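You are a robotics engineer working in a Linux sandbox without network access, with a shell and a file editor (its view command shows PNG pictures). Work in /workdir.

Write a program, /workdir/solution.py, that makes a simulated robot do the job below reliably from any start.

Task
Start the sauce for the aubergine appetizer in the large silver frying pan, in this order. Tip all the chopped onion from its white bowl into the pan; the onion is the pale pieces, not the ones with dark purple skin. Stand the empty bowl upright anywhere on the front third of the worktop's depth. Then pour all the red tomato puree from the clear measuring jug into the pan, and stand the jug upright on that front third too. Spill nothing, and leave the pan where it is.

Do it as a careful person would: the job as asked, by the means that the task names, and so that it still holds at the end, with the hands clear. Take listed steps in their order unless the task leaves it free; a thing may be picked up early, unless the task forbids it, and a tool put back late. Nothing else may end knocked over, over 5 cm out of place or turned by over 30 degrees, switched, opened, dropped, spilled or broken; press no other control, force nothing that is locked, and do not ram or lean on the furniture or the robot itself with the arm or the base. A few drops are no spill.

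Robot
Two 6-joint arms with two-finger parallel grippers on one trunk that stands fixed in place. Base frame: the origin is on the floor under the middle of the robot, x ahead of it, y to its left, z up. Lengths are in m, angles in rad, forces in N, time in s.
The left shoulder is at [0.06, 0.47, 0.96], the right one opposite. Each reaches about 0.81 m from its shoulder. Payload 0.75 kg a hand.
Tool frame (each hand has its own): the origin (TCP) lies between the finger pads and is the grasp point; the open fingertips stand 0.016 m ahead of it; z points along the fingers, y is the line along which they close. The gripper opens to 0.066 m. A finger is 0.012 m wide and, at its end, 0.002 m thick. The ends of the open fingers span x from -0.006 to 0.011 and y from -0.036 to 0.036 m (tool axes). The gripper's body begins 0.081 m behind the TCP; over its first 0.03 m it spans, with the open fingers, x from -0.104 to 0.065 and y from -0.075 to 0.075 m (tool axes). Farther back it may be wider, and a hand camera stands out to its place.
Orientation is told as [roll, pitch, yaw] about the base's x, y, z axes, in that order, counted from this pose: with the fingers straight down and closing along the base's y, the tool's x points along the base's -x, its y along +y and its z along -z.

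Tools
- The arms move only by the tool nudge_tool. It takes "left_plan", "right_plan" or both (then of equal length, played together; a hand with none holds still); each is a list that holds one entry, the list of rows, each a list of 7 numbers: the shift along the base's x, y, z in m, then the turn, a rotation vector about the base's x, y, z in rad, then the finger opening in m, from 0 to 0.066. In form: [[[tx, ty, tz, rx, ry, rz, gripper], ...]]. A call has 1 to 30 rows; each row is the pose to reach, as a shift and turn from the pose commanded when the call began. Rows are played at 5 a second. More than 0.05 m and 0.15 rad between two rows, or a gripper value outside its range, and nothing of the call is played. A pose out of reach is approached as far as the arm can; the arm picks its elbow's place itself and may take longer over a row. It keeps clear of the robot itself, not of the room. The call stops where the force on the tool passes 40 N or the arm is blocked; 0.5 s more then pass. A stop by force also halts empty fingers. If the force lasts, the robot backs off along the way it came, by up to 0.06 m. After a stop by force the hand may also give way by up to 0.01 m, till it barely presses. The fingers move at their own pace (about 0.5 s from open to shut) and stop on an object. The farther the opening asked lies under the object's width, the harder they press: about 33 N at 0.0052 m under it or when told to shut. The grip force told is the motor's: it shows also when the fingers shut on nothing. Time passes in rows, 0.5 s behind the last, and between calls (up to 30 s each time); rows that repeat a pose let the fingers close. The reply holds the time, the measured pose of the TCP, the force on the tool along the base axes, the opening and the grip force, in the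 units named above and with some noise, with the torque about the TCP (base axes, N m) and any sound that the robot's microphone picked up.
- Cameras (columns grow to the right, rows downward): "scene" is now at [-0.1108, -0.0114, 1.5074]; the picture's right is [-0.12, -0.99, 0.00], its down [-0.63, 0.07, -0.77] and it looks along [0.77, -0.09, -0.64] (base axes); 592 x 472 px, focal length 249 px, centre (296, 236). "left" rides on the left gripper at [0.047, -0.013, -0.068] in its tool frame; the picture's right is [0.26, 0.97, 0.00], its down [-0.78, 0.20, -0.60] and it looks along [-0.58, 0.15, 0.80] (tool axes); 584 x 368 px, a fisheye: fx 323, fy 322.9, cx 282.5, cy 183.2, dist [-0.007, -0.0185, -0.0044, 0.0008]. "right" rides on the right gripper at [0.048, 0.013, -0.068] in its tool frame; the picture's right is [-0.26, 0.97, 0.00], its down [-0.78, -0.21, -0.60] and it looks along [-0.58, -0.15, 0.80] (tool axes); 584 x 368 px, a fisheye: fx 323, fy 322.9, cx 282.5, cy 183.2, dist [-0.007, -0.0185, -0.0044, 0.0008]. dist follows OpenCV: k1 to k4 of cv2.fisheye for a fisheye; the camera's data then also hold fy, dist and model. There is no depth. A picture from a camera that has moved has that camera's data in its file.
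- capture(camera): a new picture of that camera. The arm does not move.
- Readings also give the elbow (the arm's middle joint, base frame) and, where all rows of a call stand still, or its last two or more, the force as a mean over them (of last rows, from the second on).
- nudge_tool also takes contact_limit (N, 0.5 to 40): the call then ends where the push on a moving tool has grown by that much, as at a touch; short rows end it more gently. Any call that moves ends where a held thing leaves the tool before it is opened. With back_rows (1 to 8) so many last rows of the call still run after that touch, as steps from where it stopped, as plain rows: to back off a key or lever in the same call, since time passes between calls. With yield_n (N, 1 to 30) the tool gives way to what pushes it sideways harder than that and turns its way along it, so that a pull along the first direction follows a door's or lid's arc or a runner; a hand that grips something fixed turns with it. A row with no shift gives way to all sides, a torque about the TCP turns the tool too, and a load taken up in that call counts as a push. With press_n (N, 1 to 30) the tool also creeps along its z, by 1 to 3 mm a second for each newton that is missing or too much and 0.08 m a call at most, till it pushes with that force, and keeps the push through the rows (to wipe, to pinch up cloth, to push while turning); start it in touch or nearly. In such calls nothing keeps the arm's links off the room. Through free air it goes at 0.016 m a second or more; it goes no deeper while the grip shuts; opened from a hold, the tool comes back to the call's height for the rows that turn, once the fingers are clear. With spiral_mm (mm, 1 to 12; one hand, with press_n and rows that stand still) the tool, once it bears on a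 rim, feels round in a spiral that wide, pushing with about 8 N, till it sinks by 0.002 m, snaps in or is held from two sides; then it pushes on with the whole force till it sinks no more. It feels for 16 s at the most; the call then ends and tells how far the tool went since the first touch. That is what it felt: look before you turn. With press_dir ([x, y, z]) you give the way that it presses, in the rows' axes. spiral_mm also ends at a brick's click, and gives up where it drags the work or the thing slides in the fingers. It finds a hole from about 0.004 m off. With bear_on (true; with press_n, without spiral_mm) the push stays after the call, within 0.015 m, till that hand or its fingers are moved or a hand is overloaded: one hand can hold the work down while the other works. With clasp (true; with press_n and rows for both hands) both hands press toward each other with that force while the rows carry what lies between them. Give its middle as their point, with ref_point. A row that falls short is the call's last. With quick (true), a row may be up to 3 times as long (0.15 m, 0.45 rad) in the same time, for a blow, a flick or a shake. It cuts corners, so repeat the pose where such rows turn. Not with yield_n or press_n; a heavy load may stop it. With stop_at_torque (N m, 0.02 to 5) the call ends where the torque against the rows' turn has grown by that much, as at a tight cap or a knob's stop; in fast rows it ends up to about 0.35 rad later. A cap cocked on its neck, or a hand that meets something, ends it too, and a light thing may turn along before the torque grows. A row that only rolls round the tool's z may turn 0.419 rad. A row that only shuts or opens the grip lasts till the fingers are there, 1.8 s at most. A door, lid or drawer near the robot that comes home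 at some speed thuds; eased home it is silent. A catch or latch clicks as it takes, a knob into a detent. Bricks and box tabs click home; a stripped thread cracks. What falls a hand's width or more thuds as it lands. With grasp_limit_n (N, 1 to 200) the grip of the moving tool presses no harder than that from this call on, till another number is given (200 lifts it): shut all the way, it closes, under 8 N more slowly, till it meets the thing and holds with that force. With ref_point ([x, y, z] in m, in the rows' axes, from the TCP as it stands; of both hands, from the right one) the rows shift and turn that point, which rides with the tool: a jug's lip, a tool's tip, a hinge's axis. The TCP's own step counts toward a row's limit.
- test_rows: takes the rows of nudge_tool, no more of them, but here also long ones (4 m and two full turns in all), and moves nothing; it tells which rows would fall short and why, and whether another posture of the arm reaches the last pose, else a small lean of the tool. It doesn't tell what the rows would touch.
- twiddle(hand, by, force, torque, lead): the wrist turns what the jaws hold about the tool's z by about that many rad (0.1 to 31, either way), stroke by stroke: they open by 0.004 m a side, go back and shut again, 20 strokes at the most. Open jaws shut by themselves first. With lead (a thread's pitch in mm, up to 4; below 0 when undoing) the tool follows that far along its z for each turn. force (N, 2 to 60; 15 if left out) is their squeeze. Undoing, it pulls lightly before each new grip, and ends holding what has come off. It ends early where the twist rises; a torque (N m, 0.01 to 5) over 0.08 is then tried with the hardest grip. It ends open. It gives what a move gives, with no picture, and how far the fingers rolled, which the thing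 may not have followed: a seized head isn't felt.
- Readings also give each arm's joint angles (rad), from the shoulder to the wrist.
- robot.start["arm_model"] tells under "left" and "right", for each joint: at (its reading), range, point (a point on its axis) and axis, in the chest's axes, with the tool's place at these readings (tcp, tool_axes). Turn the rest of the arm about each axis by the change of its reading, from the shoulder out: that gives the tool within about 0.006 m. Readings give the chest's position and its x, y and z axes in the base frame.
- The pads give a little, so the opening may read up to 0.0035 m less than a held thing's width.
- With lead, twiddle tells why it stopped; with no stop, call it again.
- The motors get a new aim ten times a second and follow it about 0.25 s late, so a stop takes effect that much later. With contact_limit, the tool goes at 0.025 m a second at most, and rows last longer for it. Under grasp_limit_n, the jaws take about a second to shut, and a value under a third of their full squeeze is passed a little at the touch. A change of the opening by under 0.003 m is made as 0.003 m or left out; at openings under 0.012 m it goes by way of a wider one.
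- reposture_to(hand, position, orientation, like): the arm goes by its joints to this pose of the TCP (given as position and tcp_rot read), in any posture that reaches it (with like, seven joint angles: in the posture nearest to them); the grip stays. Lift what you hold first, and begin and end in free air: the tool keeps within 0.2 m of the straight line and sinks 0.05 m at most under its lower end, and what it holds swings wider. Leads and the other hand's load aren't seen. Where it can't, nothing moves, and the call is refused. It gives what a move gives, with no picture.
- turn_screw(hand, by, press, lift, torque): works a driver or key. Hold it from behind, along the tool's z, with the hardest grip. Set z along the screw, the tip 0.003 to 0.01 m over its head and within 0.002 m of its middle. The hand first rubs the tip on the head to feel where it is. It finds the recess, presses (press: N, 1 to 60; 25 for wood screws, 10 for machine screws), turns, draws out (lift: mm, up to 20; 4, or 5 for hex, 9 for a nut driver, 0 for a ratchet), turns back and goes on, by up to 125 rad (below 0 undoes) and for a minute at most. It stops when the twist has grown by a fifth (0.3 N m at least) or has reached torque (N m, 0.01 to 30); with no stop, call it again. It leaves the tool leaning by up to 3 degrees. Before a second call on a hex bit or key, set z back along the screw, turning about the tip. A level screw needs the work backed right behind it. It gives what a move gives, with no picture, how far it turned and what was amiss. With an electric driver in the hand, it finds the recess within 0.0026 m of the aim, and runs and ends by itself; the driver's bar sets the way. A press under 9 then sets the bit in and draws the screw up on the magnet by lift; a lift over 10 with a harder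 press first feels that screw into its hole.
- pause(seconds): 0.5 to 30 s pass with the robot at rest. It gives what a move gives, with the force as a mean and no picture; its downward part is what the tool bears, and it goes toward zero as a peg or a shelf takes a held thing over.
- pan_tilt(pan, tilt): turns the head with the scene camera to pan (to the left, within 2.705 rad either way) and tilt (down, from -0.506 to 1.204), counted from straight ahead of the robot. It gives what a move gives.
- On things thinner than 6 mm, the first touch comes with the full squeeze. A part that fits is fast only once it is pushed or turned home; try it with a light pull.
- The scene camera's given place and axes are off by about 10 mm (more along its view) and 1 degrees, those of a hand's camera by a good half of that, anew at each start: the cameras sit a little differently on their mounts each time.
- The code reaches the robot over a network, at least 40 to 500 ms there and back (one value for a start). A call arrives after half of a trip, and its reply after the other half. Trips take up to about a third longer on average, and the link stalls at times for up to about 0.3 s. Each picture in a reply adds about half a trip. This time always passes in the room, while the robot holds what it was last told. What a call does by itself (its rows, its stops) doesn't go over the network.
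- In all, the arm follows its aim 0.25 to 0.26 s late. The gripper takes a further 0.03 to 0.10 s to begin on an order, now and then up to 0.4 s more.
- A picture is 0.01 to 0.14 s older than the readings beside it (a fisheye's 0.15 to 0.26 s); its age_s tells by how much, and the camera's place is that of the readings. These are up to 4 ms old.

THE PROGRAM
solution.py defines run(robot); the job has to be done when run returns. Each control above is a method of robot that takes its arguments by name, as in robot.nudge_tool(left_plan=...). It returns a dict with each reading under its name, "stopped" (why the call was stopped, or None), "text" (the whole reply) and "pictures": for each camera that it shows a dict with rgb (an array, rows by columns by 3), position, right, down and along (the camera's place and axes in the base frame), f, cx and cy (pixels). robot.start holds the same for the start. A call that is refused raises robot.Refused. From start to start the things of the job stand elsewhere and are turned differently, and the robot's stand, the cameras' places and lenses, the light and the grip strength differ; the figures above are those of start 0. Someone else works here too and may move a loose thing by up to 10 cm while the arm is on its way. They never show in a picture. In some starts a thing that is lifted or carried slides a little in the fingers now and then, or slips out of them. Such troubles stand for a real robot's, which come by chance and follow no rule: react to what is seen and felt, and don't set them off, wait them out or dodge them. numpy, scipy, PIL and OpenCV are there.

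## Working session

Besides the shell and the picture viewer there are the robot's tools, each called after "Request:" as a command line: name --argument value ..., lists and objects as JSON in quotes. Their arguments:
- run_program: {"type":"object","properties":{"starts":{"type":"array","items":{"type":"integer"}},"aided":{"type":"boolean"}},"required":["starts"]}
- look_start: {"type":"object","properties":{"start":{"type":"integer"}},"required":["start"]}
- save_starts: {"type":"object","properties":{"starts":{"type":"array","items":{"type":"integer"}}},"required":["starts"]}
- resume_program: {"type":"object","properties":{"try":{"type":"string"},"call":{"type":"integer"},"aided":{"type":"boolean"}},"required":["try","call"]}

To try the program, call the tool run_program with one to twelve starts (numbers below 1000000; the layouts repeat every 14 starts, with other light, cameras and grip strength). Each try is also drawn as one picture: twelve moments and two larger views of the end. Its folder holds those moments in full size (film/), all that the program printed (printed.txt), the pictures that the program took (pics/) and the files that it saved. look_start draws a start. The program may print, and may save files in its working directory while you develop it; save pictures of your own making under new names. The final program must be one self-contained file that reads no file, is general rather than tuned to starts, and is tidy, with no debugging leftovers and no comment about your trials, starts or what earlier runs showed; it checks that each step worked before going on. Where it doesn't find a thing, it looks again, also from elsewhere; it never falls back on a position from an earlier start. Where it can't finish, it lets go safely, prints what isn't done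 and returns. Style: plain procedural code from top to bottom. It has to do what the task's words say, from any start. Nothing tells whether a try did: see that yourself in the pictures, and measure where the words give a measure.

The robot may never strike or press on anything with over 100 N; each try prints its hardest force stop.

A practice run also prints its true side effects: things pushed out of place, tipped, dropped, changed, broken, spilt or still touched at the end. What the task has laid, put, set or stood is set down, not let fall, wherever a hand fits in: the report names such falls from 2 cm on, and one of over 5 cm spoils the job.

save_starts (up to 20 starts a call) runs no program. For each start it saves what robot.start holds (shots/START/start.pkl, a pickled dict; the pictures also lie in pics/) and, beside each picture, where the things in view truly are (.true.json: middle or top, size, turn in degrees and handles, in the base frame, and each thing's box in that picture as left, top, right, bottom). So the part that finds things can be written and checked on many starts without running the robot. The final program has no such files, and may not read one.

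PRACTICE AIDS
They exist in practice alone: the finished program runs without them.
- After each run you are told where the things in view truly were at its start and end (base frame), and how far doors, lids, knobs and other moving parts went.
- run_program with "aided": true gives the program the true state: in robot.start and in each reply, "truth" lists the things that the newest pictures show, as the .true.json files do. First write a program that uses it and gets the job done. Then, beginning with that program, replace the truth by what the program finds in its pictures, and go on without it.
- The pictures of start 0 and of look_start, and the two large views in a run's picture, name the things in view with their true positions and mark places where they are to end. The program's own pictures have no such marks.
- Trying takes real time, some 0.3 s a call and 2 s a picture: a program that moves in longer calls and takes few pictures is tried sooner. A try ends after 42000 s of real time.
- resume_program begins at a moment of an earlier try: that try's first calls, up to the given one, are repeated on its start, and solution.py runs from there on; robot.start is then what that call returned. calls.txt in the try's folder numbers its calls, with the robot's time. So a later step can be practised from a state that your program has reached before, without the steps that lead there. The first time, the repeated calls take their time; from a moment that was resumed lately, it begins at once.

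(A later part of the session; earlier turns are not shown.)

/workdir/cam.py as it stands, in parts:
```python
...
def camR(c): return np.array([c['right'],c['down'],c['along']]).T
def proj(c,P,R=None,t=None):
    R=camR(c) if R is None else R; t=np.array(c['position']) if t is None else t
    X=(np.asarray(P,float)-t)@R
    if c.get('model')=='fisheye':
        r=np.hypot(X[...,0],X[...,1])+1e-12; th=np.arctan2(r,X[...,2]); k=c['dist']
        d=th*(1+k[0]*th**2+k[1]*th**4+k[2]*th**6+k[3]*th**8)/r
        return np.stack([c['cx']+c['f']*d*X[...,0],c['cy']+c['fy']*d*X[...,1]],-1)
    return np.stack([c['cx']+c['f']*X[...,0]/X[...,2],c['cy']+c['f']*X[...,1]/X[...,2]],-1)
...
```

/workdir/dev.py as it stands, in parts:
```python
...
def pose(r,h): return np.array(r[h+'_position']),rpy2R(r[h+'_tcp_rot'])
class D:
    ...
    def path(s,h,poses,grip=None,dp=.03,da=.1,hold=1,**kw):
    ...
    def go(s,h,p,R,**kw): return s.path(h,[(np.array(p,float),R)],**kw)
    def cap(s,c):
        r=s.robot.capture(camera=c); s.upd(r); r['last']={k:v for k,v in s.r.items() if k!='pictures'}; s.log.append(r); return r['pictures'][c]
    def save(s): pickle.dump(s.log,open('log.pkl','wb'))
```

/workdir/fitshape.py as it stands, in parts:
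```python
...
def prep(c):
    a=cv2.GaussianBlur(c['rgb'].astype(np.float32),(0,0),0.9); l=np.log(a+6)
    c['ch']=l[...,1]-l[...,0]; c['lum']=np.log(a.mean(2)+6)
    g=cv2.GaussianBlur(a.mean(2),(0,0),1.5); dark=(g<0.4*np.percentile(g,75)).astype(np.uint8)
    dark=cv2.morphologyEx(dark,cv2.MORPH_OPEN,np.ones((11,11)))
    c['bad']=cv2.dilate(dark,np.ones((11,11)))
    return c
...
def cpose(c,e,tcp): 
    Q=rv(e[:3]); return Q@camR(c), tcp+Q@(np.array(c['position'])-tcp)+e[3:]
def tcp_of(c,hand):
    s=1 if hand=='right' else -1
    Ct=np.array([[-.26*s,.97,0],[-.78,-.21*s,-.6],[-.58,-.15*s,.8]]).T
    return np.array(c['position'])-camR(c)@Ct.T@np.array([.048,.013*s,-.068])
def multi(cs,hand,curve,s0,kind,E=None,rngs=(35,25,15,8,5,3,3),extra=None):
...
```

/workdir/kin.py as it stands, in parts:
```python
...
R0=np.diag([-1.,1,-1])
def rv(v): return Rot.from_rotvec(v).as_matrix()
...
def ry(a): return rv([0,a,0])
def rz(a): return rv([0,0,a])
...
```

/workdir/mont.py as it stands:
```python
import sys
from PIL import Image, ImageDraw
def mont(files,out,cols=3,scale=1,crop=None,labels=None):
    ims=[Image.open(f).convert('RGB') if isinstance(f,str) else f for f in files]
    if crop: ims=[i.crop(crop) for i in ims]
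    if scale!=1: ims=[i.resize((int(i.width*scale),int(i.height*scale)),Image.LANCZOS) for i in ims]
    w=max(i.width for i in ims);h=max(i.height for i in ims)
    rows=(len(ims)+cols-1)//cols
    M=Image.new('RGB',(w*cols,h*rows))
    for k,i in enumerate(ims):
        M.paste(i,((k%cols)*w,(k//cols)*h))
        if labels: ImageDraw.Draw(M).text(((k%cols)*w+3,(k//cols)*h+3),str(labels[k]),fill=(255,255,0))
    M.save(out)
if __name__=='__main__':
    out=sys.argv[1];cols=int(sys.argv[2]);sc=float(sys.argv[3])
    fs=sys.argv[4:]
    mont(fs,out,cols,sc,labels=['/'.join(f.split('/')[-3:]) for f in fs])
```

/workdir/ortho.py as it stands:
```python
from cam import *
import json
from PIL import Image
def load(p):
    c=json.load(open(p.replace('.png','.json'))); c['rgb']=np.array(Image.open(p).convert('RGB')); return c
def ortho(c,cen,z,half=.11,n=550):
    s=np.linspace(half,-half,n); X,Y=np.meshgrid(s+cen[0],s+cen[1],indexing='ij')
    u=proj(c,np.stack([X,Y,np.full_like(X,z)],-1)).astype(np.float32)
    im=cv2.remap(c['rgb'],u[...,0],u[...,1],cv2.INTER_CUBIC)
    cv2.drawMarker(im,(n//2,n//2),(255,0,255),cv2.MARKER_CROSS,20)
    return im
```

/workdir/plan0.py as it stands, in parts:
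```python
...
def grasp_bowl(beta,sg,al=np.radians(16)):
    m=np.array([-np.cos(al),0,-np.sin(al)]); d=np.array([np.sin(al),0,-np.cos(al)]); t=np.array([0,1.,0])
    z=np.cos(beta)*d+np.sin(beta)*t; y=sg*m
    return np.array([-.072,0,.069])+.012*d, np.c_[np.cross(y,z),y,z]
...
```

Request:
run_program --starts '[2]' --aided true

```text
start 2: the program ran to its end; ended at 23 s after 12 calls; force stops 0; side effects: none; picture: runs/004_start2/film.png
truly, at the start (base frame, m): onion bowl middle [0.459, 0.237, 0.895], turned 153.0 degrees; frying pan middle [0.45, -0.153, 0.905], turned -90.0 degrees; worktop top [0.482, 0.214, 0.86], turned -90.0 degrees; tomato jug middle [0.515, -0.332, 0.92], turned -90.0 degrees
truly, at the end (base frame, m): onion bowl middle [0.459, 0.237, 0.895], turned 153.0 degrees; frying pan middle [0.45, -0.153, 0.905], turned -90.0 degrees; worktop top [0.482, 0.214, 0.86], turned -90.0 degrees; tomato jug middle [0.515, -0.332, 0.92], turned -90.0 degrees; kitchen scale tare button middle [0.649, 0.27, 0.879], slid to -0.0 (shut 0.0, open 0.002)
truly, parts that move: kitchen scale tare button slides from 0 (shut) to 2 (open) mm: -0 at the start, -0 to -0 on the way, -0 at the end
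t4.3 left [0.36  0.253 1.127] err [-0.  3.  7.] [-0.1  0.4 -0.5] F [1.8, -2.5, 5.6] q [ 0.28 -0.15  1.67  0.68  1.44 -1.32] w 0.066 0.0 
t5.8 right [ 0.308 -0.07   1.143] err [-52. -70.  53.] [ 0.4 -0.2  0. ] F [-6.3, -8.1, -2.3] q [1.01 0.63 0.32 0.   2.19 1.02] w 0.066 0.0  right hand out of reach, approached as far as the arm can: row 4 (row 4: joint 5 at its end (1 is at the shoulder); short by 0.01 m and 0.0 rad)
t10.4 right [ 0.307 -0.069  1.135] err [-53. -69.  45.] [-0.3  1.5 -0.1] F [-7.5, -9.2, -6.9] q [ 1.01  0.66  0.29  0.02  2.21 -0.54] w 0.03 0.1 
t16.1 right [ 0.311 -0.067  1.132] err [-49. -67.  42.] [-0.5  0.4  0.1] F [2.6, 6.4, 5.0] q [1.01 0.66 0.31 0.   2.19 1.01] w 0.0 26.2 
t22.3 right [ 0.309 -0.038  1.157] err [-51. -68.  47.] [-0.3  0.6  0.6] F [2.0, 4.8, 4.6] q [ 0.79 -0.    1.61  0.97  0.88 -1.18] w 0.066 0.0
```

```bash
cd /workdir; ls runs/004_start2/pics/*.png; python3 - <<'E'
from mont import *
import glob
f=sorted(glob.glob('runs/004_start2/pics/*.png'))[3:]
ims=[Image.open(x).convert('RGB').point(lambda v:255*(v/255)**.55) for x in f]
ims=[i.rotate(180) if 'left' in x else i for i,x in zip(ims,f)]
ims[-1]=ims[-1].crop((200,40,492,224)).resize((584,368),Image.LANCZOS)
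mont([ims[k] for k in (0,1,2,4,5,6)],'v/a.png',3)
E
```

```text
runs/004_start2/pics/000_left.png
runs/004_start2/pics/000_right.png
runs/004_start2/pics/000_scene.png
runs/004_start2/pics/004_left.png
runs/004_start2/pics/006_left.png
runs/004_start2/pics/007_right.png
runs/004_start2/pics/010_left.png
runs/004_start2/pics/012_right.png
runs/004_start2/pics/015_left.png
runs/004_start2/pics/016_scene.png
```

View /workdir/v/a.png

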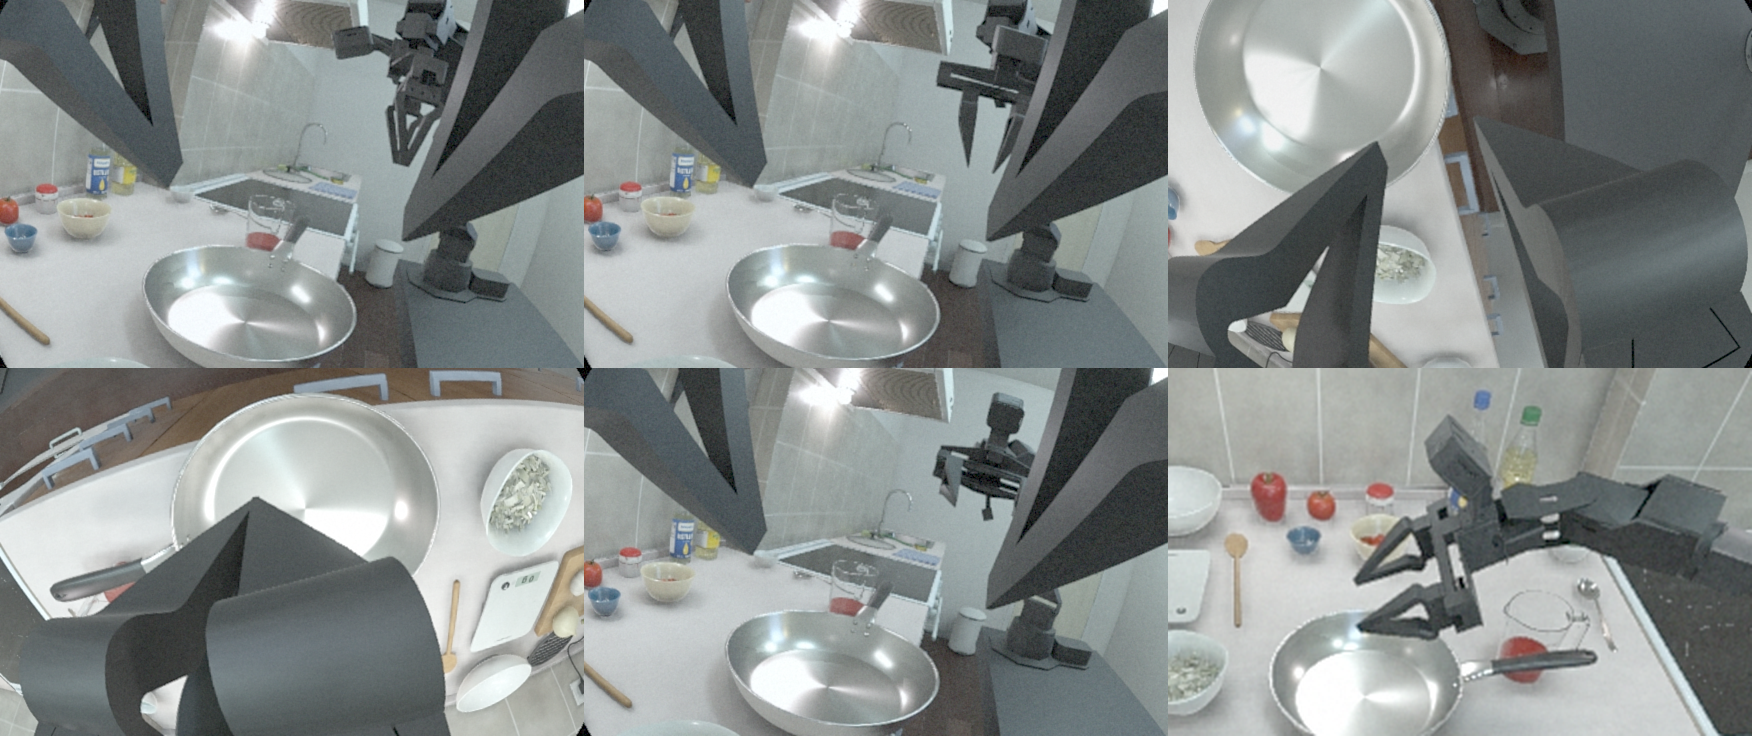

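```bash
cd /workdir; cat > t3.py <<'E'
from ortho import *
from dev import pose
from mont import mont
import pickle
L=[r for r in pickle.load(open('runs/004_start2/log.pkl','rb')) if r['pictures']]
ims=[]
for k,ax in ((3,0),(1,1)):
    c=L[k]['pictures']['left']; p,R=pose(L[k]['last'],'right'); s=2500
    A,Z=np.meshgrid(np.arange(-.14,.14,1/s),np.arange(-.23,.05,1/s))
    P=p+A[...,None]*R[:,ax]+Z[...,None]*R[:,2]
    u=proj(c,P).astype(np.float32); im=(255*(cv2.remap(c['rgb'],u[...,0],u[...,1],cv2.INTER_CUBIC)/255)**.55).astype(np.uint8)
    for x in np.arange(-.14,.14,.02):
        for z in np.arange(-.22,.05,.02): cv2.circle(im,(int(round((x+.14)*s)),int(round((z+.23)*s))),3 if abs(x)+abs(z)<1e-6 else 1,(255,0,255),-1)
    ims.append(Image.fromarray(im))
mont(ims,'v/a.png',2)
E
python3 t3.py
```

```text
(no output)
```

View /workdir/v/a.png

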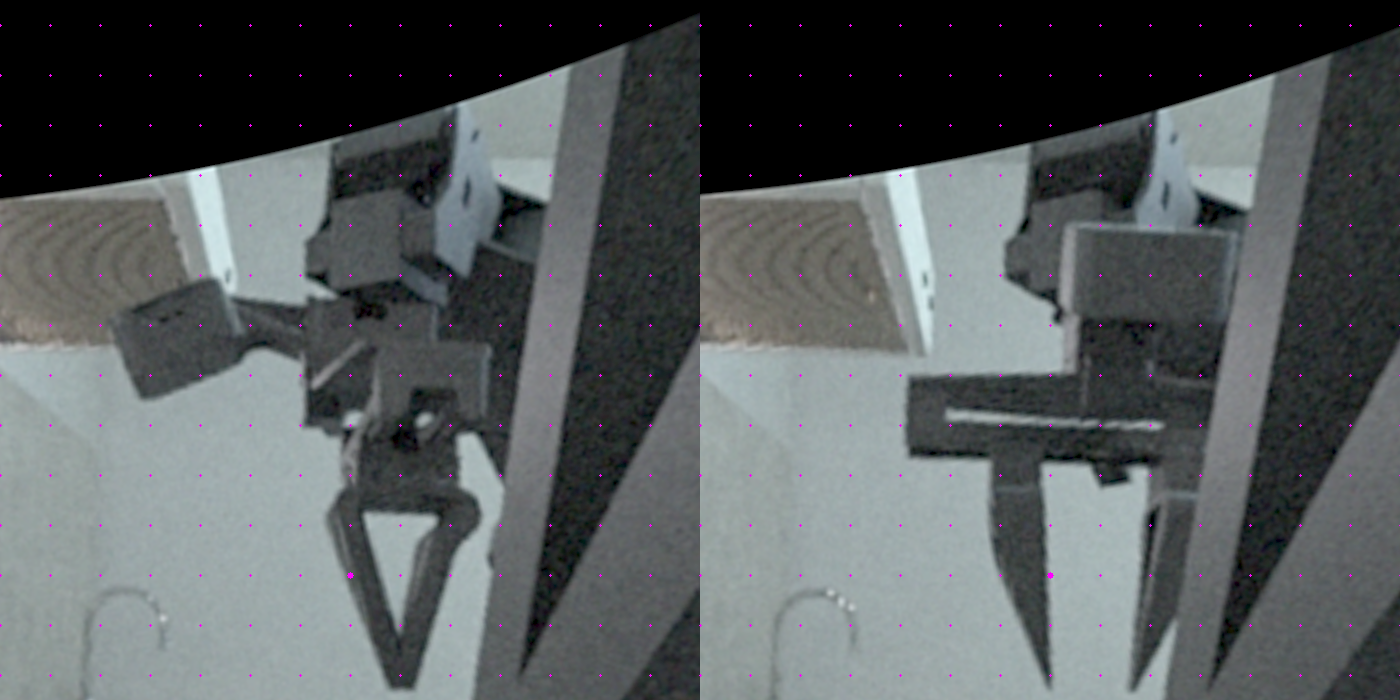

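```bash
cd /workdir; cat > fingers.py <<'E'
from fitshape import *
from dev import pose
import pickle
def fing(s,sg,w=.033):
    a=np.linspace(.032,.001,16); b=np.linspace(.15,.85,5); c=np.linspace(.001,.04,18)
    x0,x1,k0,k1,ky,t0=s
    top=np.c_[x0+k0*a,sg*(w+t0+ky*a),.016-a]; tip=np.c_[x0+(x1-x0)*b,sg*w+0*b,.016+0*b]; low=np.c_[x1-k1*c,sg*w+0*c,.016-c]
    return [top,tip,low]
def srch(c,u,cen,rng):
    t=np.gradient(u,axis=0); t/=np.linalg.norm(t,axis=1,keepdims=True); n=np.c_[t[:,1],-t[:,0]]
    if ((u-cen)*n).sum()<0: n=-n
    s=np.arange(-rng-4,rng+4.01,.5); P=u[:,None]+n[:,None]*s[None,:,None]
    v=map_coordinates(c['g'],[P[...,1],P[...,0]],order=1,mode='nearest'); r=gaussian_filter1d(np.minimum(v,110),2,axis=1,order=1)
    r[:,:8]=0;r[:,-8:]=0; r[np.roll(v,7,axis=1)>60]=0
    k=r.argmax(1); i=np.arange(len(u)); ok=(r[i,k]>4)&(u[:,0]>3)&(u[:,0]<580)&(u[:,1]<364)
    return u+n*s[k][:,None],n,ok
cs=[]
for s in range(14):
    d=pickle.load(open(f'shots/{s}/start.pkl','rb'))
    for h in('left','right'):
        c=dict(d['pictures'][h]); p,R=pose(d,h); c['R']=R.T@camR(c); c['t']=R.T@(c['position']-p); c['g']=cv2.GaussianBlur(c['rgb'].mean(2),(0,0),.8); c['n']=(s,h); cs.append(c)
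print([ (c['t']*1000).round(1).tolist() for c in cs[:8]],[(c['f'],c['cx'],c['cy']) for c in cs[:8]])
s0=np.array([.006,-.006,.3,.3,.37,.002]); E=np.zeros((len(cs),6)); s=s0.copy()
P=lambda c,e,X:proj(c,X,rv(e[:3])@c['R'],c['t']+e[3:])
for it,rng in enumerate((40,30,20,12,8,5,4,3,3,3,3)):
    obs=[[srch(c,P(c,e,X),P(c,e,np.array([0,sg*.036,0.])),rng) for sg in(1,-1) for X in fing(s,sg)] for c,e in zip(cs,E)]
    def res(c,e,s,ob):
        d=np.concatenate([((P(c,e,X)-q)*n).sum(1)[ok] for X,(q,n,ok) in zip([X for sg in(1,-1) for X in fing(s,sg)],ob)])/max(.7,rng/5)
        return np.r_[np.sign(d)*np.sqrt(np.log1p(d*d)),e[:3]/.007,e[3:]/.004]
    for i,c in enumerate(cs): E[i]=least_squares(lambda e:res(c,e,s,obs[i]),E[i],x_scale=.005).x
    if it>2: s=least_squares(lambda s:np.concatenate([res(c,E[i],s,obs[i]) for i,c in enumerate(cs)]),s,x_scale=[.001,.001,.03,.03,.03,.001]).x
print(s.round(4))
for c,e,ob in zip(cs,E,obs): print(c['n'],np.degrees(e[:3]).round(1),(e[3:]*1000).round(1),[int(o[2].sum()) for o in ob],np.abs(res(c,e,s,ob)).mean().round(2))
print(E[::2].mean(0).round(4),E[1::2].mean(0).round(4),E.std(0).round(4))
ims=[]
for i in (4,5,16,19):
    c=cs[i]; im=(255*(c['rgb']/255)**.6).astype(np.uint8)
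    for sg in(1,-1):
        for p in P(c,E[i],np.concatenate(fing(s,sg))): cv2.circle(im,(int(round(p[0])),int(round(p[1]))),1,(255,0,255),-1)
    ims.append(Image.fromarray(im))
mont(ims,'v/a.png',2)
E
python3 fingers.py
```

```text
[[48.1, -11.8, -68.7], [48.8, 11.9, -68.0], [47.4, -13.2, -68.7], [46.1, 12.2, -68.4], [48.3, -12.5, -68.3], [47.9, 11.4, -68.2], [47.7, -12.0, -68.4], [49.0, 12.2, -68.1]] [(323.0, 282.5, 183.2), (323.0, 282.5, 183.2), (323.0, 282.5, 183.2), (323.0, 282.5, 183.2), (323.0, 282.5, 183.2), (323.0, 282.5, 183.2), (323.0, 282.5, 183.2), (323.0, 282.5, 183.2)]
[ 0.0073 -0.0076  0.2149  0.1828  0.3856  0.002 ]
(0, 'left') [1.  0.1 0.4] [-4.8  1.9 11.1] [12, 0, 18, 7, 1, 18] 0.45
(0, 'right') [-0.7 -0.2  0.2] [-3.9 -0.5 10. ] [12, 0, 7, 10, 1, 13] 0.71
(1, 'left') [ 0.3 -0.   0.1] [-4.1 -0.   2.9] [16, 1, 18, 16, 1, 18] 0.55
(1, 'right') [-0.6 -0.4  0.1] [-3.2 -2.7 13.1] [16, 0, 7, 12, 1, 17] 0.54
(2, 'left') [ 0.7 -0.2  0.8] [-3.5 -2.4 22.1] [16, 1, 17, 16, 1, 18] 0.74
(2, 'right') [-1.1  0.3 -0.6] [-5.2  4.1 10.4] [16, 0, 11, 12, 1, 16] 0.64
(3, 'left') [ 0.9 -0.1  0.3] [-6.   2.   5.8] [16, 1, 17, 16, 1, 18] 0.38
(3, 'right') [-0.4 -0.2  0.3] [-10.3  -5.9  11. ] [16, 1, 18, 12, 0, 16] 0.36
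(4, 'left') [ 1.4 -0.4  0.5] [-9.  -1.8 13.7] [16, 0, 18, 16, 1, 18] 0.68
(4, 'right') [-1.1 -0.5 -0.4] [-7.5 -0.2  9.4] [11, 0, 11, 9, 0, 17] 0.49
(5, 'left') [ 0.9  0.3 -0.3] [ 2.5  3.8 -0.7] [2, 0, 0, 0, 1, 18] 0.65
(5, 'right') [-0.8 -0.4  0.1] [-9.  -2.4  9. ] [7, 0, 7, 16, 0, 14] 0.52
(6, 'left') [0.7 0.3 0.2] [-3.9  2.8  5.6] [12, 1, 18, 11, 1, 18] 0.4
(6, 'right') [-0.7 -0.2 -0.4] [-7.3 -1.3 23.2] [16, 1, 18, 9, 0, 14] 0.53
(7, 'left') [ 1.2  0.3 -0.3] [-8.1  2.4  6.2] [16, 0, 18, 0, 0, 18] 0.34
(7, 'right') [-1.1 -0.6  0.2] [-3.4 -1.  12.3] [14, 0, 9, 11, 1, 15] 0.55
(8, 'left') [0.2 0.2 0.2] [-3.9  6.9  7.3] [16, 0, 17, 16, 1, 18] 0.43
(8, 'right') [-0.5  0.7 -0.3] [ 4.9 -0.8  4.4] [16, 1, 18, 14, 1, 15] 0.49
(9, 'left') [ 1.7 -0.8  0. ] [-10.9  -1.6  14.4] [16, 1, 17, 16, 1, 18] 0.73
(9, 'right') [-1.2  0.1 -0. ] [2.4 0.2 0.7] [16, 0, 15, 14, 1, 15] 0.47
(10, 'left') [1.4 0.2 0.7] [-1.  -2.2 10.6] [16, 1, 18, 16, 1, 18] 0.63
(10, 'right') [-0.3  0.2 -0.5] [-3.3 -0.4  7.9] [16, 1, 18, 13, 1, 15] 0.46
(11, 'left') [ 0.5 -0.   0.2] [-3.5  6.9 17.5] [16, 1, 18, 16, 1, 18] 0.54
(11, 'right') [-1.4  0.5 -0.5] [ 2.5  2.1 13.8] [16, 0, 13, 9, 1, 15] 0.74
(12, 'left') [0.5 0.8 0.3] [ 6.3 -0.3  2.5] [16, 1, 18, 16, 1, 18] 0.58
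(12, 'right') [-0.7  0.1 -0.3] [-1.  -1.6  7.6] [16, 0, 8, 9, 1, 16] 0.5
(13, 'left') [1.4 0.1 0.4] [-4.8  0.3 13.2] [14, 0, 18, 16, 1, 18] 0.57
(13, 'right') [-1.4 -0.1 -0.4] [-4.5  0.8 12.2] [16, 0, 18, 11, 1, 14] 0.6
[ 0.016   0.001   0.0045 -0.0039  0.0013  0.0094] [-0.0149 -0.001  -0.0031 -0.0035 -0.0007  0.0104] [0.0169 0.0066 0.0065 0.0043 0.0028 0.0056]
```

View /workdir/v/a.png

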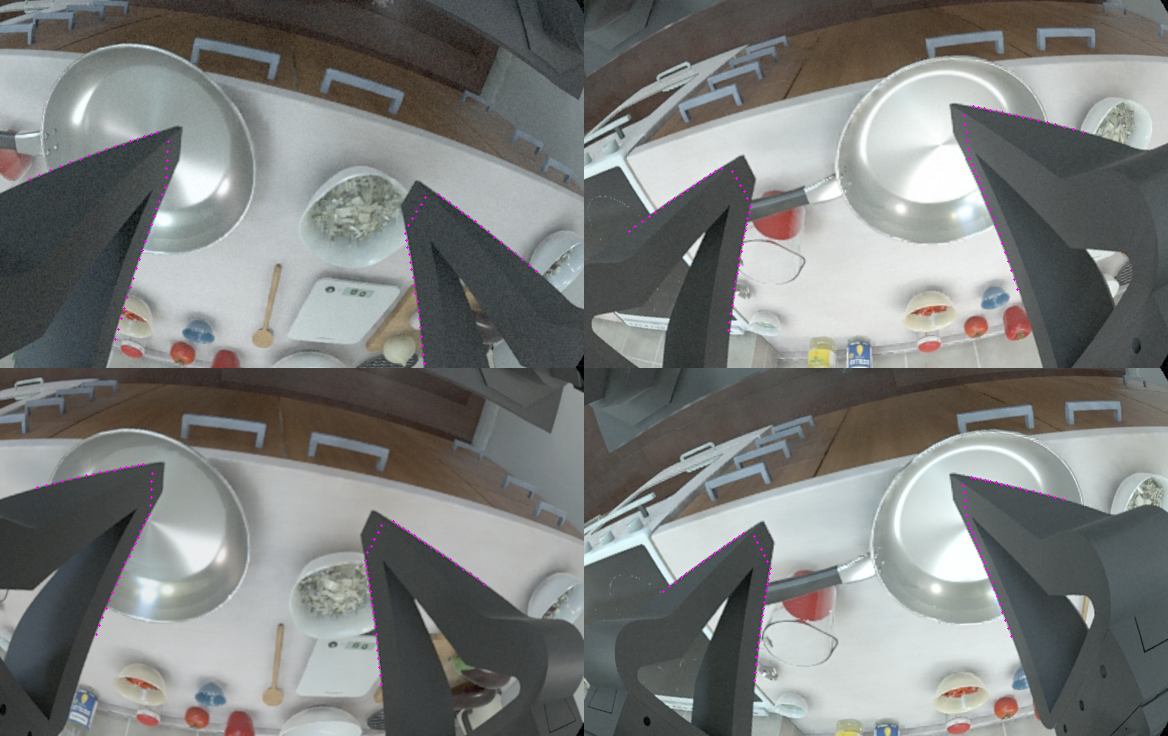

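```bash
cd /workdir; cat > fingers.py <<'E'
from fitshape import *
from dev import pose
import pickle
def tips(c):
    g=cv2.GaussianBlur(c['rgb'].min(2).astype(np.float32),(0,0),.7); out=[]
    for sg in(-1,1):
        u=proj(c,np.array([.006,sg*.034,.016]),c['R'],c['t']); x0,y0=int(u[0])-55,int(u[1])-55
        w=g[y0:y0+110,x0:x0+110]; lo,hi=np.percentile(w,[10,85]); m=(w<(lo+hi)/2).astype(np.uint8)
        n,lab,st,_=cv2.connectedComponentsWithStats(m); k=1+st[1:,4].argmax(); y,x=np.nonzero(lab==k)
        i=(-sg*.6*x-y).argmax()
        out.append((x[i]+x0,y[i]+y0) if 3<x[i]<106 and 3<y[i]<106 else None)
    return out
rows=[]
for s in range(14):
    d=pickle.load(open(f'shots/{s}/start.pkl','rb'))
    for h in('left','right'):
        c=dict(d['pictures'][h]); p,R=pose(d,h); c['R']=R.T@camR(c); c['t']=R.T@(c['position']-p); t=tips(c)
        if None in t: continue
        u=np.array(t,float); X=np.array([[.006,-.034,.016],[.006,.034,.016]])
        r=least_squares(lambda e:(proj(c,X,c['R'],c['t']+e)-u).ravel(),np.zeros(3))
        print(s,h,u.ravel(),(r.x*1000).round(1),np.abs(r.fun).max().round(1)); rows.append(r.x)
print(np.median(rows,0),np.std(rows,0))
E
python3 fingers.py
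```

```text
8 left [163.  94. 372. 142.] [-0.7  6.4 -5.1] 0.2
9 left [198.  76. 421. 137.] [-9.6 -5.3  1.8] 1.5
10 left [193. 114. 399. 165.] [ 2.4 -6.1 -1.6] 1.0
10 right [179. 151. 384. 104.] [ 0.4  1.4 -5.7] 0.6
[-0.00013869 -0.00193085 -0.00336679] [0.00461863 0.00514186 0.00302778]
```

```bash
cd /workdir; cat > t4.py <<'E'
from fitshape import *
E=lambda a,b:np.r_[np.radians(a),np.array(b)/1000]
for f,e,h in [('005_left',E([-3.2,1.4,-1.2],[-1.3,-.3,-12.6]),'left'),('009_left',E([-3.6,1.7,-1.7],[-1.3,0,-10.6]),'left'),('006_right',E([.4,-.5,2.2],[5.3,4.3,1.2]),'right')]:
    c=prep(load(f'runs/003_start2/pics/{f}.png')); R,t=cpose(c,e,tcp_of(c,h)); y=.25 if h=='left' else -.45
    xs=np.arange(.30,.40,.004); u=proj(c,np.c_[xs,y+0*xs+.08*(h=='left'),.86+0*xs],R,t)
    print(f,[(round(float(x),3),int(v)) for x,v in zip(xs,map_coordinates(c['rgb'].mean(2),[u[:,1],u[:,0]],order=1))])
import pickle
th=np.linspace(0,2*np.pi,160,endpoint=False)
cs=[];cen=[]
for s in range(14):
    c=prep(dict(pickle.load(open(f'shots/{s}/start.pkl','rb'))['pictures']['right'])); T={t['name']:t for t in json.load(open(f'shots/{s}/pics/000_right.true.json'))['things']}
    o=np.array(T['frying pan']['centre'])+[0,.1025,0]; o[2]=0; c['position']=c['position']-o; cs.append(c)
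x,ims=multi(cs,'right',lambda s:np.c_[.1445*np.cos(th),.1445*np.sin(th),s[0]+0*th],np.array([.92]),'ridge',rngs=(25,25,20,15,8,5,3,3))
mont(ims[:6],'v/a.png',3)
E
python3 t4.py
```

```text
005_left [(0.3, 23), (0.304, 25), (0.308, 25), (0.312, 25), (0.316, 26), (0.32, 24), (0.324, 27), (0.328, 28), (0.332, 29), (0.336, 32), (0.34, 33), (0.344, 101), (0.348, 110), (0.352, 132), (0.356, 156), (0.36, 154), (0.364, 150), (0.368, 156), (0.372, 149), (0.376, 152), (0.38, 155), (0.384, 151), (0.388, 152), (0.392, 148), (0.396, 154), (0.4, 152)]
009_left [(0.3, 0), (0.304, 0), (0.308, 0), (0.312, 0), (0.316, 0), (0.32, 0), (0.324, 0), (0.328, 19), (0.332, 23), (0.336, 18), (0.34, 26), (0.344, 23), (0.348, 31), (0.352, 105), (0.356, 147), (0.36, 142), (0.364, 140), (0.368, 136), (0.372, 131), (0.376, 129), (0.38, 128), (0.384, 128), (0.388, 123), (0.392, 121), (0.396, 124), (0.4, 120)]
006_right [(0.3, 0), (0.304, 0), (0.308, 34), (0.312, 36), (0.316, 106), (0.32, 123), (0.324, 119), (0.328, 109), (0.332, 109), (0.336, 103), (0.34, 97), (0.344, 141), (0.348, 177), (0.352, 176), (0.356, 178), (0.36, 178), (0.364, 180), (0.368, 181), (0.372, 183), (0.376, 182), (0.38, 183), (0.384, 185), (0.388, 183), (0.392, 187), (0.396, 185), (0.4, 186)]
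[-0.3 -1.5 -5.4] [ -0.8  -5.  -13.8] 72 0.4
[-0.2 -0.2 -0.1] [-10.3  -5.2  -1.4] 104 0.43
[ 2.1 -1.8  5.4] [-10.3   2.3  -5. ] 113 0.33
[ 0.3  0.1 -7.9] [-3.2 -9.3  4.4] 92 0.02
[2.8 0.2 1.1] [-5.2 -1.8 -4.6] 75 0.31
[-2.6 -0.6 -5.4] [-2.4 -5.7 -1.1] 64 0.09
[ 4.1  6.2 -2.1] [ 0.7 -1.8 -9.1] 85 0.51
[ 2.9  0.8 -2.1] [-8.8 -7.3 -2.3] 75 0.04
[-1.9  4.1  1.1] [-0.6  1.  17.8] 100 0.34
[-4.5  2.   3.1] [-0.8  3.5 12.9] 94 0.44
[ 0.8  4.  -4.8] [10.9 -0.1 11.7] 100 0.52
[ 0.1 -1.4  0.7] [-10.8  -5.   -3.5] 108 0.4
[ 0.7  2.2 -3.4] [-11.8  -9.6   5.6] 101 0.04
[-0.  -0.6  1.5] [-6.6 -1.1 -7.5] 111 0.04
shape [0.9087]
```

View /workdir/v/a.png

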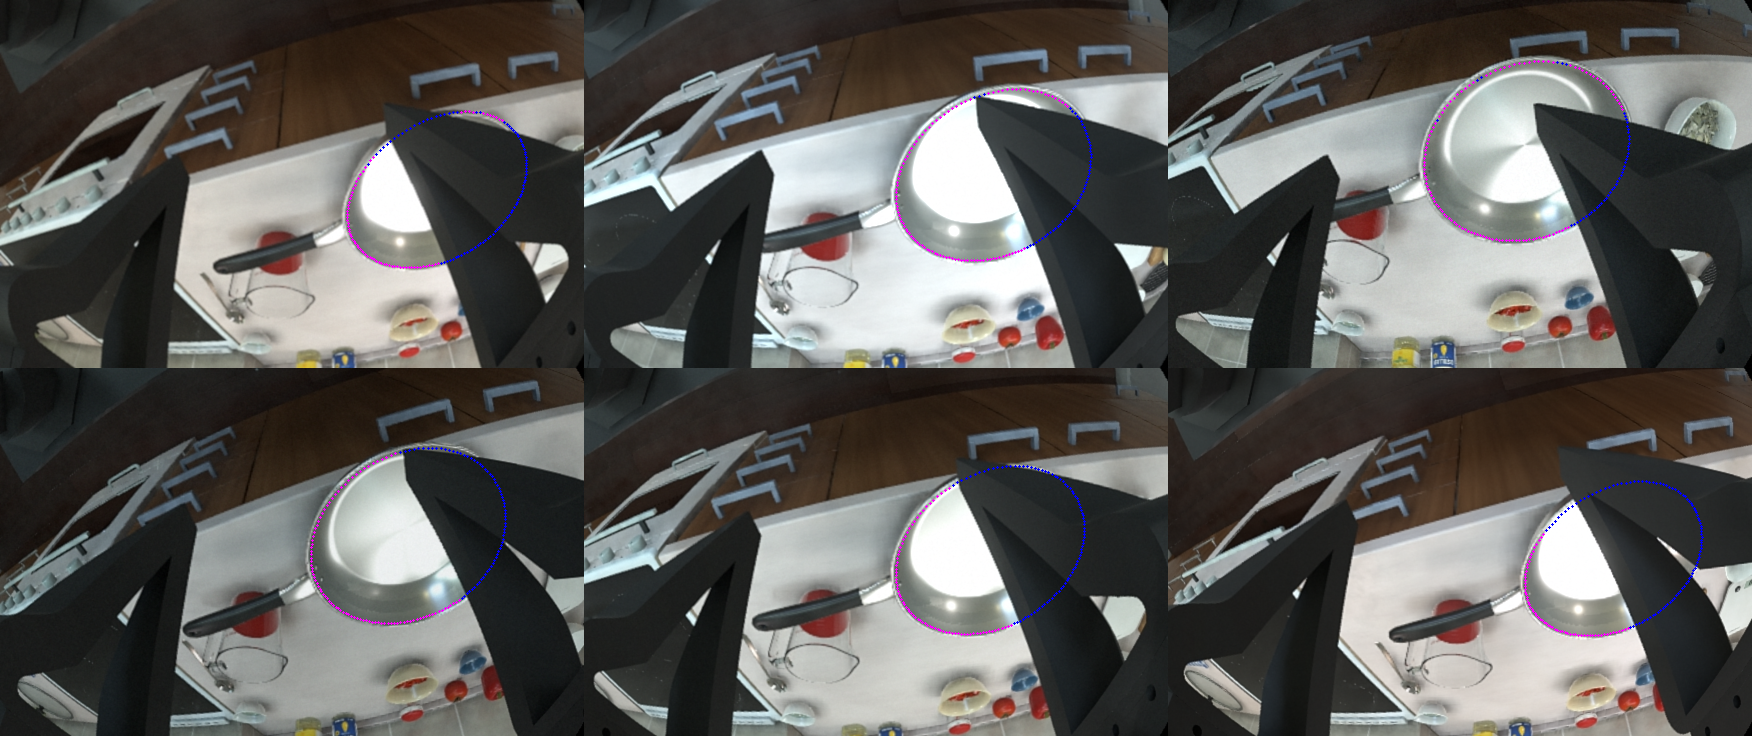

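```bash
cd /workdir; cat > vis.py <<'E'
import numpy as np, cv2
from scipy.optimize import least_squares
from scipy.ndimage import map_coordinates, gaussian_filter1d
from cam import *
TH=np.linspace(-np.pi,np.pi,120,endpoint=False)
def ring(r,z=0): return np.c_[r*np.cos(TH),r*np.sin(TH),z+0*TH]
BOWL=ring(.074+.0026*(1-np.cos(4*TH)))
_w=np.exp(-(TH/.36)**2)
JUG=ring(.048+.013*_w,-.004*_w)
PAN=ring(.1435)
def prep(c):
    c=dict(c); a=cv2.GaussianBlur(c['rgb'].astype(np.float32),(0,0),0.9); l=np.log(a+6)
    c['ch']=l[...,1]-l[...,0]; c['lum']=np.log(a.mean(2)+6)
    g=cv2.GaussianBlur(a.max(2),(0,0),1.5); dark=(g<0.38*np.percentile(g,80)).astype(np.uint8)
    c['bad']=cv2.dilate(cv2.morphologyEx(dark,cv2.MORPH_OPEN,np.ones((11,11))),np.ones((9,9))).astype(np.float32)
    c['position']=np.array(c['position'])
    return c
def normals(u):
    t=np.roll(u,-1,-2)-np.roll(u,1,-2); t/=np.linalg.norm(t,axis=-1,keepdims=True)+1e-9
    n=np.stack([t[...,1],-t[...,0]],-1)
    return n*np.sign(((u-u.mean(-2,keepdims=True))*n).sum((-1,-2)))[...,None,None],t
def search(c,u,kind,rng):
    n,t=normals(u); s=np.arange(-rng-4,rng+4.01,.5); H,W=c['lum'].shape
    P=u[:,None,None]+n[:,None,None]*s[None,:,None,None]+t[:,None,None]*np.arange(-2,3)[None,None,:,None]
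    S=lambda im:map_coordinates(im,[P[...,1],P[...,0]],order=1,mode='nearest').mean(2)
    r=-gaussian_filter1d(S(c['ch']),2,axis=1,order=1)/.004 if kind=='edge' else gaussian_filter1d(S(c['lum']),2.5,axis=1,order=2)/.002
    bad=(S(c['bad'])>0)|(P[:,:,2,0]<2)|(P[:,:,2,0]>W-3)|(P[:,:,2,1]<2)|(P[:,:,2,1]>H-3)
    r[bad]=0; r[:,:8]=0; r[:,-8:]=0
    k=r.argmax(1); vis=~bad[:,len(s)//2]
    return u+n*s[k][:,None],n,(r[np.arange(len(u)),k]>1)&vis,vis
def fit(c,M,kind,o,R,sig,rngs=(25,15,9,5,3,3),x=None):
    x=np.zeros(6) if x is None else x
    U=lambda x:proj(c,M@(rv(x[3:])@R).T+o+x[:3])
    for rng in rngs:
        q,n,ok,vis=search(c,U(x),kind,rng)
        def res(x):
            d=((U(x)-q)*n).sum(1)[ok]/max(.8,rng/5)
            return np.r_[np.sign(d)*np.sqrt(np.log1p(d*d)),x/sig]
        x=least_squares(res,x,x_scale=sig,max_nfev=15).x
    good=ok&(np.abs(((U(x)-q)*n).sum(1))<1.5)
    return o+x[:3],rv(x[3:])@R,int(good.sum()),int(vis.sum())
def draw(c,M,o,R):
    im=c['rgb'].copy()
    for p in proj(c,M@R.T+o):
        if np.abs(p).max()<2000: cv2.circle(im,(int(round(p[0])),int(round(p[1]))),1,(255,0,255),-1)
    return im
def tips(c,p,R):
    g=cv2.GaussianBlur(c['rgb'].max(2).astype(np.float32),(0,0),.7); out=[]; X=np.array([[.006,-.034,.016],[.006,.034,.016]])@R.T+p
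    for sg,u in zip((-1,1),proj(c,X)):
        x0,y0=int(u[0])-55,int(u[1])-55
        w=g[y0:y0+110,x0:x0+110]; lo,hi=np.percentile(w,[5,70]); m=(w<.6*lo+.4*hi).astype(np.uint8)
        n,lab,st,_=cv2.connectedComponentsWithStats(m); k=1+st[1:,4].argmax(); y,x=np.nonzero(lab==k)
        i=(-sg*.6*x-y).argmax()
        if not(3<x[i]<106 and 3<y[i]<106): return None
        out.append((x[i]+x0,y[i]+y0))
    r=least_squares(lambda e:(proj(c,X-R@e)-out).ravel(),np.zeros(3))
    return r.x if np.abs(r.fun).max()<3 else None
E
cat > solution.py <<'E'
import sys; sys.path.insert(0,'/workdir')
from dev import *
from vis import *
from plan0 import grasp_bowl
from PIL import Image
SIG=np.array([.02,.02,.012,.06,.06,.15])
def run(robot):
    d=D(robot); T=d.T; cal={'left':np.zeros(3),'right':np.zeros(3)}; k=[0]
    def look(h,M,kind,o,R,sig=SIG,rngs=(25,15,9,5,3,3),tip=False):
        c=prep(d.cap(h)); p,Rt=pose(d.r,h); e=tips(c,p,Rt)
        if tip and e is not None: cal[h]=e
        c['position']=c['position']+Rt@cal[h]
        o,R,g,v=fit(c,M,kind,o,R,sig,rngs); k[0]+=1
        print('  LOOK',k[0],o.round(4),np.degrees(Rot.from_matrix(R).as_euler('zyx'))[::-1].round(1),g,v,'tips',None if e is None else (e*1000).round(1),'in hand',((o-p)@Rt*1000).round(1))
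        Image.fromarray(draw(c,M,o,R)).save(f'fit{k[0]:02d}.png'); return o,R
    def tr(n): d.cap('scene'); print('  TRUE',{k:v for k,v in T[n].items() if k in('centre','tilt','yaw','foot_top_z')})
    d.go('left',[.28,.45,1.17],R0); d.go('right',[.3,-.5,1.17],R0)
    o=np.array(T['onion bowl']['centre'])+[0,0,.033]; R=rz(np.radians(T['onion bowl']['yaw']+90))
    d.go('left',o+[-.11,.07,.11],rz(-.5)@R0); o,R=look('left',BOWL,'edge',o,R,tip=True)
    g,G=grasp_bowl(np.radians(50),1); g=g-[0,0,.069]
    for be,off in((25,[0,-.09,.09]),(50,[0,-.10,.08]),(50,[0,-.04,.045])):
        d.go('left',o+R@(g+off),R@grasp_bowl(np.radians(be),1)[1]); o,R=look('left',BOWL,'edge',o,R)
    d.go('left',o+R@g,R@G,grip=.04,dp=.012); o,R=look('left',BOWL,'edge',o,R,SIG/3,(12,8,5,3,3))
    d.go('left',*d.cmd['left'],grip=0,hold=4); tr('onion bowl'); o,R=look('left',BOWL,'edge',o,R,SIG/3,(12,8,5,3,3))
    d.go('left',d.cmd['left'][0]+[0,0,.08],d.cmd['left'][1],dp=.012); tr('onion bowl');  look('left',BOWL,'edge',o+[0,0,.07],R)
    o=np.array(T['tomato jug']['centre'])+[0,.011,.059]; R=rz(np.pi/2)
    d.go('right',o+[-.03,-.10,.08],rz(1.2)@R0); o,R=look('right',JUG,'line',o,R,tip=True)
    G=lambda ga:ry(-(np.pi/2-np.radians(ga)))@R0
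    for ga,off in((60,[-.14,0,.04]),(35,[-.15,0,.03]),(10,[-.15,0,-.01]),(10,[-.115,0,-.025])):
        d.go('right',o+R@off,R@G(ga)); o,R=look('right',JUG,'line',o,R)
    d.go('right',o+R@[-.071,0,-.025],R@G(10),grip=.05,dp=.012); o,R=look('right',JUG,'line',o,R,SIG/3,(12,8,5,3,3))
    d.go('right',*d.cmd['right'],grip=0,hold=4); tr('tomato jug'); o,R=look('right',JUG,'line',o,R,SIG/3,(12,8,5,3,3))
    d.go('right',d.cmd['right'][0]+[0.01,0,.03],d.cmd['right'][1],dp=.008); tr('tomato jug');  look('right',JUG,'line',o+[.01,0,.02],R)
    robot.pause(seconds=5); tr('tomato jug'); tr('onion bowl')
    d.save()
E
```

```text
(no output)
```

Request:
run_program --starts '[2]' --aided true

```text
start 2: the program ran to its end; ended at 55 s after 39 calls; force stops 0; side effects: onion bowl is still touched; tomato jug is still touched; picture: runs/005_start2/film.png
truly, at the start (base frame, m): onion bowl middle [0.459, 0.237, 0.895], turned 153.0 degrees; frying pan middle [0.45, -0.153, 0.905], turned -90.0 degrees; worktop top [0.482, 0.214, 0.86], turned -90.0 degrees; tomato jug middle [0.515, -0.332, 0.92], turned -90.0 degrees
truly, at the end (base frame, m): onion bowl middle [0.452, 0.245, 0.956], turned 141.0 degrees; frying pan middle [0.45, -0.139, 0.905], turned -80.0 degrees; worktop top [0.482, 0.214, 0.86], turned -90.0 degrees; tomato jug middle [0.545, -0.301, 0.929], turned -108.0 degrees; kitchen scale tare button middle [0.649, 0.27, 0.879], slid to -0.0 (shut 0.0, open 0.002); tablespoon middle [0.65, -0.5, 0.869], turned 0.0 degrees; top narrow drawer middle [0.55, -0.42, 0.735], slid to 0.0 (shut 0.0, open 0.38); kitchen scale middle [0.735, 0.325, 0.869], turned -90.0 degrees; garlic bulb middle [0.69, 0.49, 0.908], turned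 -90.0 degrees; wooden spoon middle [0.77, 0.185, 0.868], turned 6.0 degrees; oil dish middle [0.85, -0.505, 0.88], turned -90.0 degrees; second narrow drawer middle [0.55, -0.42, 0.595], slid to 0.0 (shut 0.0, open 0.38); onion middle [0.8, 0.495, 0.921], turned -90.0 degrees; oven temperature knob middle [0.332, -0.657, 0.811], turned to 0.0 degrees (shut 0.0, open 250.0); pepper bowl middle [0.845, -0.1, 0.89], turned -60.0 degrees; aubergine middle [0.685, 0.649, 0.923], turned -98.0 degrees
truly, parts that move: oven temperature knob turns from 0 (shut) to 250 (open) degrees: 0 at the start, 0 to 0 on the way, 0 at the end; kitchen scale tare button slides from 0 (shut) to 2 (open) mm: -0 at the start, -0 to -0 on the way, -0 at the end; top narrow drawer slides from 0 (shut) to 380 (open) mm: 0 at the start, 0 to 0 on the way, 0 at the end; oven mode knob turns from 0 (shut) to 120 (open) degrees: 0 at the start, 0 to 0 on the way, 0 at the end; second narrow drawer slides from 0 (shut) to 380 (open) mm: 0 at the start, 0 to 0 on the way, 0 at the end
ntre': [0.45, 0.245, 0.948], 'yaw': 141.0, 'tilt': 3, 'foot_top_z': [0.91, 0.987]}
  LOOK 7 [0.4385 0.2344 0.9986] [   1.5   -1.3 -125.1] 2 41 tips None in hand [ -7.4 -75.9   6.9]
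t29.6 right [ 0.482 -0.425  1.061] err [-3. -4.  2.] [ 0.8  1.5 -0.3] F [-16.0, -2.7, -7.1] q [ 0.1   0.24  1.25  0.02  1.68 -1.09] w 0.066 0.0 
  LOOK 8 [ 0.522  -0.327   0.9803] [ 1.5  1.  83.6] 116 120 tips None in hand [-105.5   -3.7   81.1]
t32.5 right [ 0.505 -0.469  1.021] err [-2. -2.  4.] [0.3 1.  0.3] F [-5.4, 2.7, 1.0] q [-0.23  0.33  1.35  0.54  1.57 -1.72] w 0.066 0.0 
  LOOK 9 [ 0.5233 -0.3226  0.9845] [ 1.   2.8 76.4] 101 120 tips None in hand [-107.    -3.9  108. ]
t35.1 right [ 0.489 -0.472  1.009] err [-1. -3. -4.] [0.7 1.9 0.9] F [7.2, -2.0, 0.0] q [-0.39  0.33  1.6   0.94  1.55 -1.88] w 0.066 0.0 
  LOOK 10 [ 0.5312 -0.2959  0.983 ] [-4.1  0.6 63.9] 81 120 tips [-1.6  6.2 -1.1] in hand [-81.   -5.3 164. ]
t37.6 right [ 0.464 -0.435  0.977] err [-1. -4. -7.] [1.  2.1 1.2] F [12.6, -6.5, -6.6] q [-0.41  0.27  2.07  1.41  1.39 -2.31] w 0.066 0.2 
  LOOK 11 [ 0.5847 -0.2599  0.9975] [10.1  0.8 58. ] 74 120 tips None in hand [-71.6 -35.7 198.5]
t40.0 right [ 0.52  -0.354  0.961] err [-3. -3.  5.] [0.8 0.5 0.9] F [-12.0, -1.6, 6.0] q [-0.16  0.44  2.05  1.86  1.33 -2.4 ] w 0.066 0.0 
  LOOK 12 [ 0.5612 -0.2793  0.9793] [ 0.3  7.8 67. ] 28 55 tips None in hand [-19.5   5.   85.1]
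t42.2 right [ 0.526 -0.346  0.956] err [-4. -2. -2.] [1.1 1.5 0.7] F [-9.5, 1.1, 0.4] q [-0.15  0.45  1.88  1.56  1.27 -2.14] w 0.0501 0.5 
  LOOK 13 [ 0.5662 -0.2835  0.9803] [-0.2  7.3 67.3] 18 51 tips None in hand [-41.2  -8.9  66. ]
t44.8 right [ 0.527 -0.346  0.955] err [-4. -2. -3.] [0.6 1.2 0.9] F [-8.4, 0.6, 0.2] q [-0.15  0.45  1.87  1.55  1.27 -2.14] w 0.0169 33.0 
  TRUE {'centre': [0.536, -0.294, 0.924], 'yaw': -108.0, 'tilt': 7, 'foot_top_z': [0.855, 0.993]}
  LOOK 14 [ 0.56   -0.2859  0.9796] [-1.1  8.5 68. ] 16 31 tips None in hand [-39.6  -4.3  61.4]
t47.6 right [ 0.537 -0.347  0.967] err [ -4.  -3. -21.] [0.6 2.9 0.9] F [0.0, -0.3, -11.2] q [-0.14  0.45  1.81  1.52  1.27 -2.05] w 0.0166 33.2 
  TRUE {'centre': [0.544, -0.301, 0.927], 'yaw': -108.0, 'tilt': 10, 'foot_top_z': [0.854, 1.0]}
  LOOK 15 [ 0.5638 -0.293   0.9949] [-7.9 11.3 66.2] 18 55 tips None in hand [-41.3   0.5  52.2]
  TRUE {'centre': [0.544, -0.301, 0.929], 'yaw': -108.0, 'tilt': 9, 'foot_top_z': [0.856, 1.002]}
  TRUE {'centre': [0.452, 0.245, 0.956], 'yaw': 141.0, 'tilt': 4, 'foot_top_z': [0.915, 0.997]}
```

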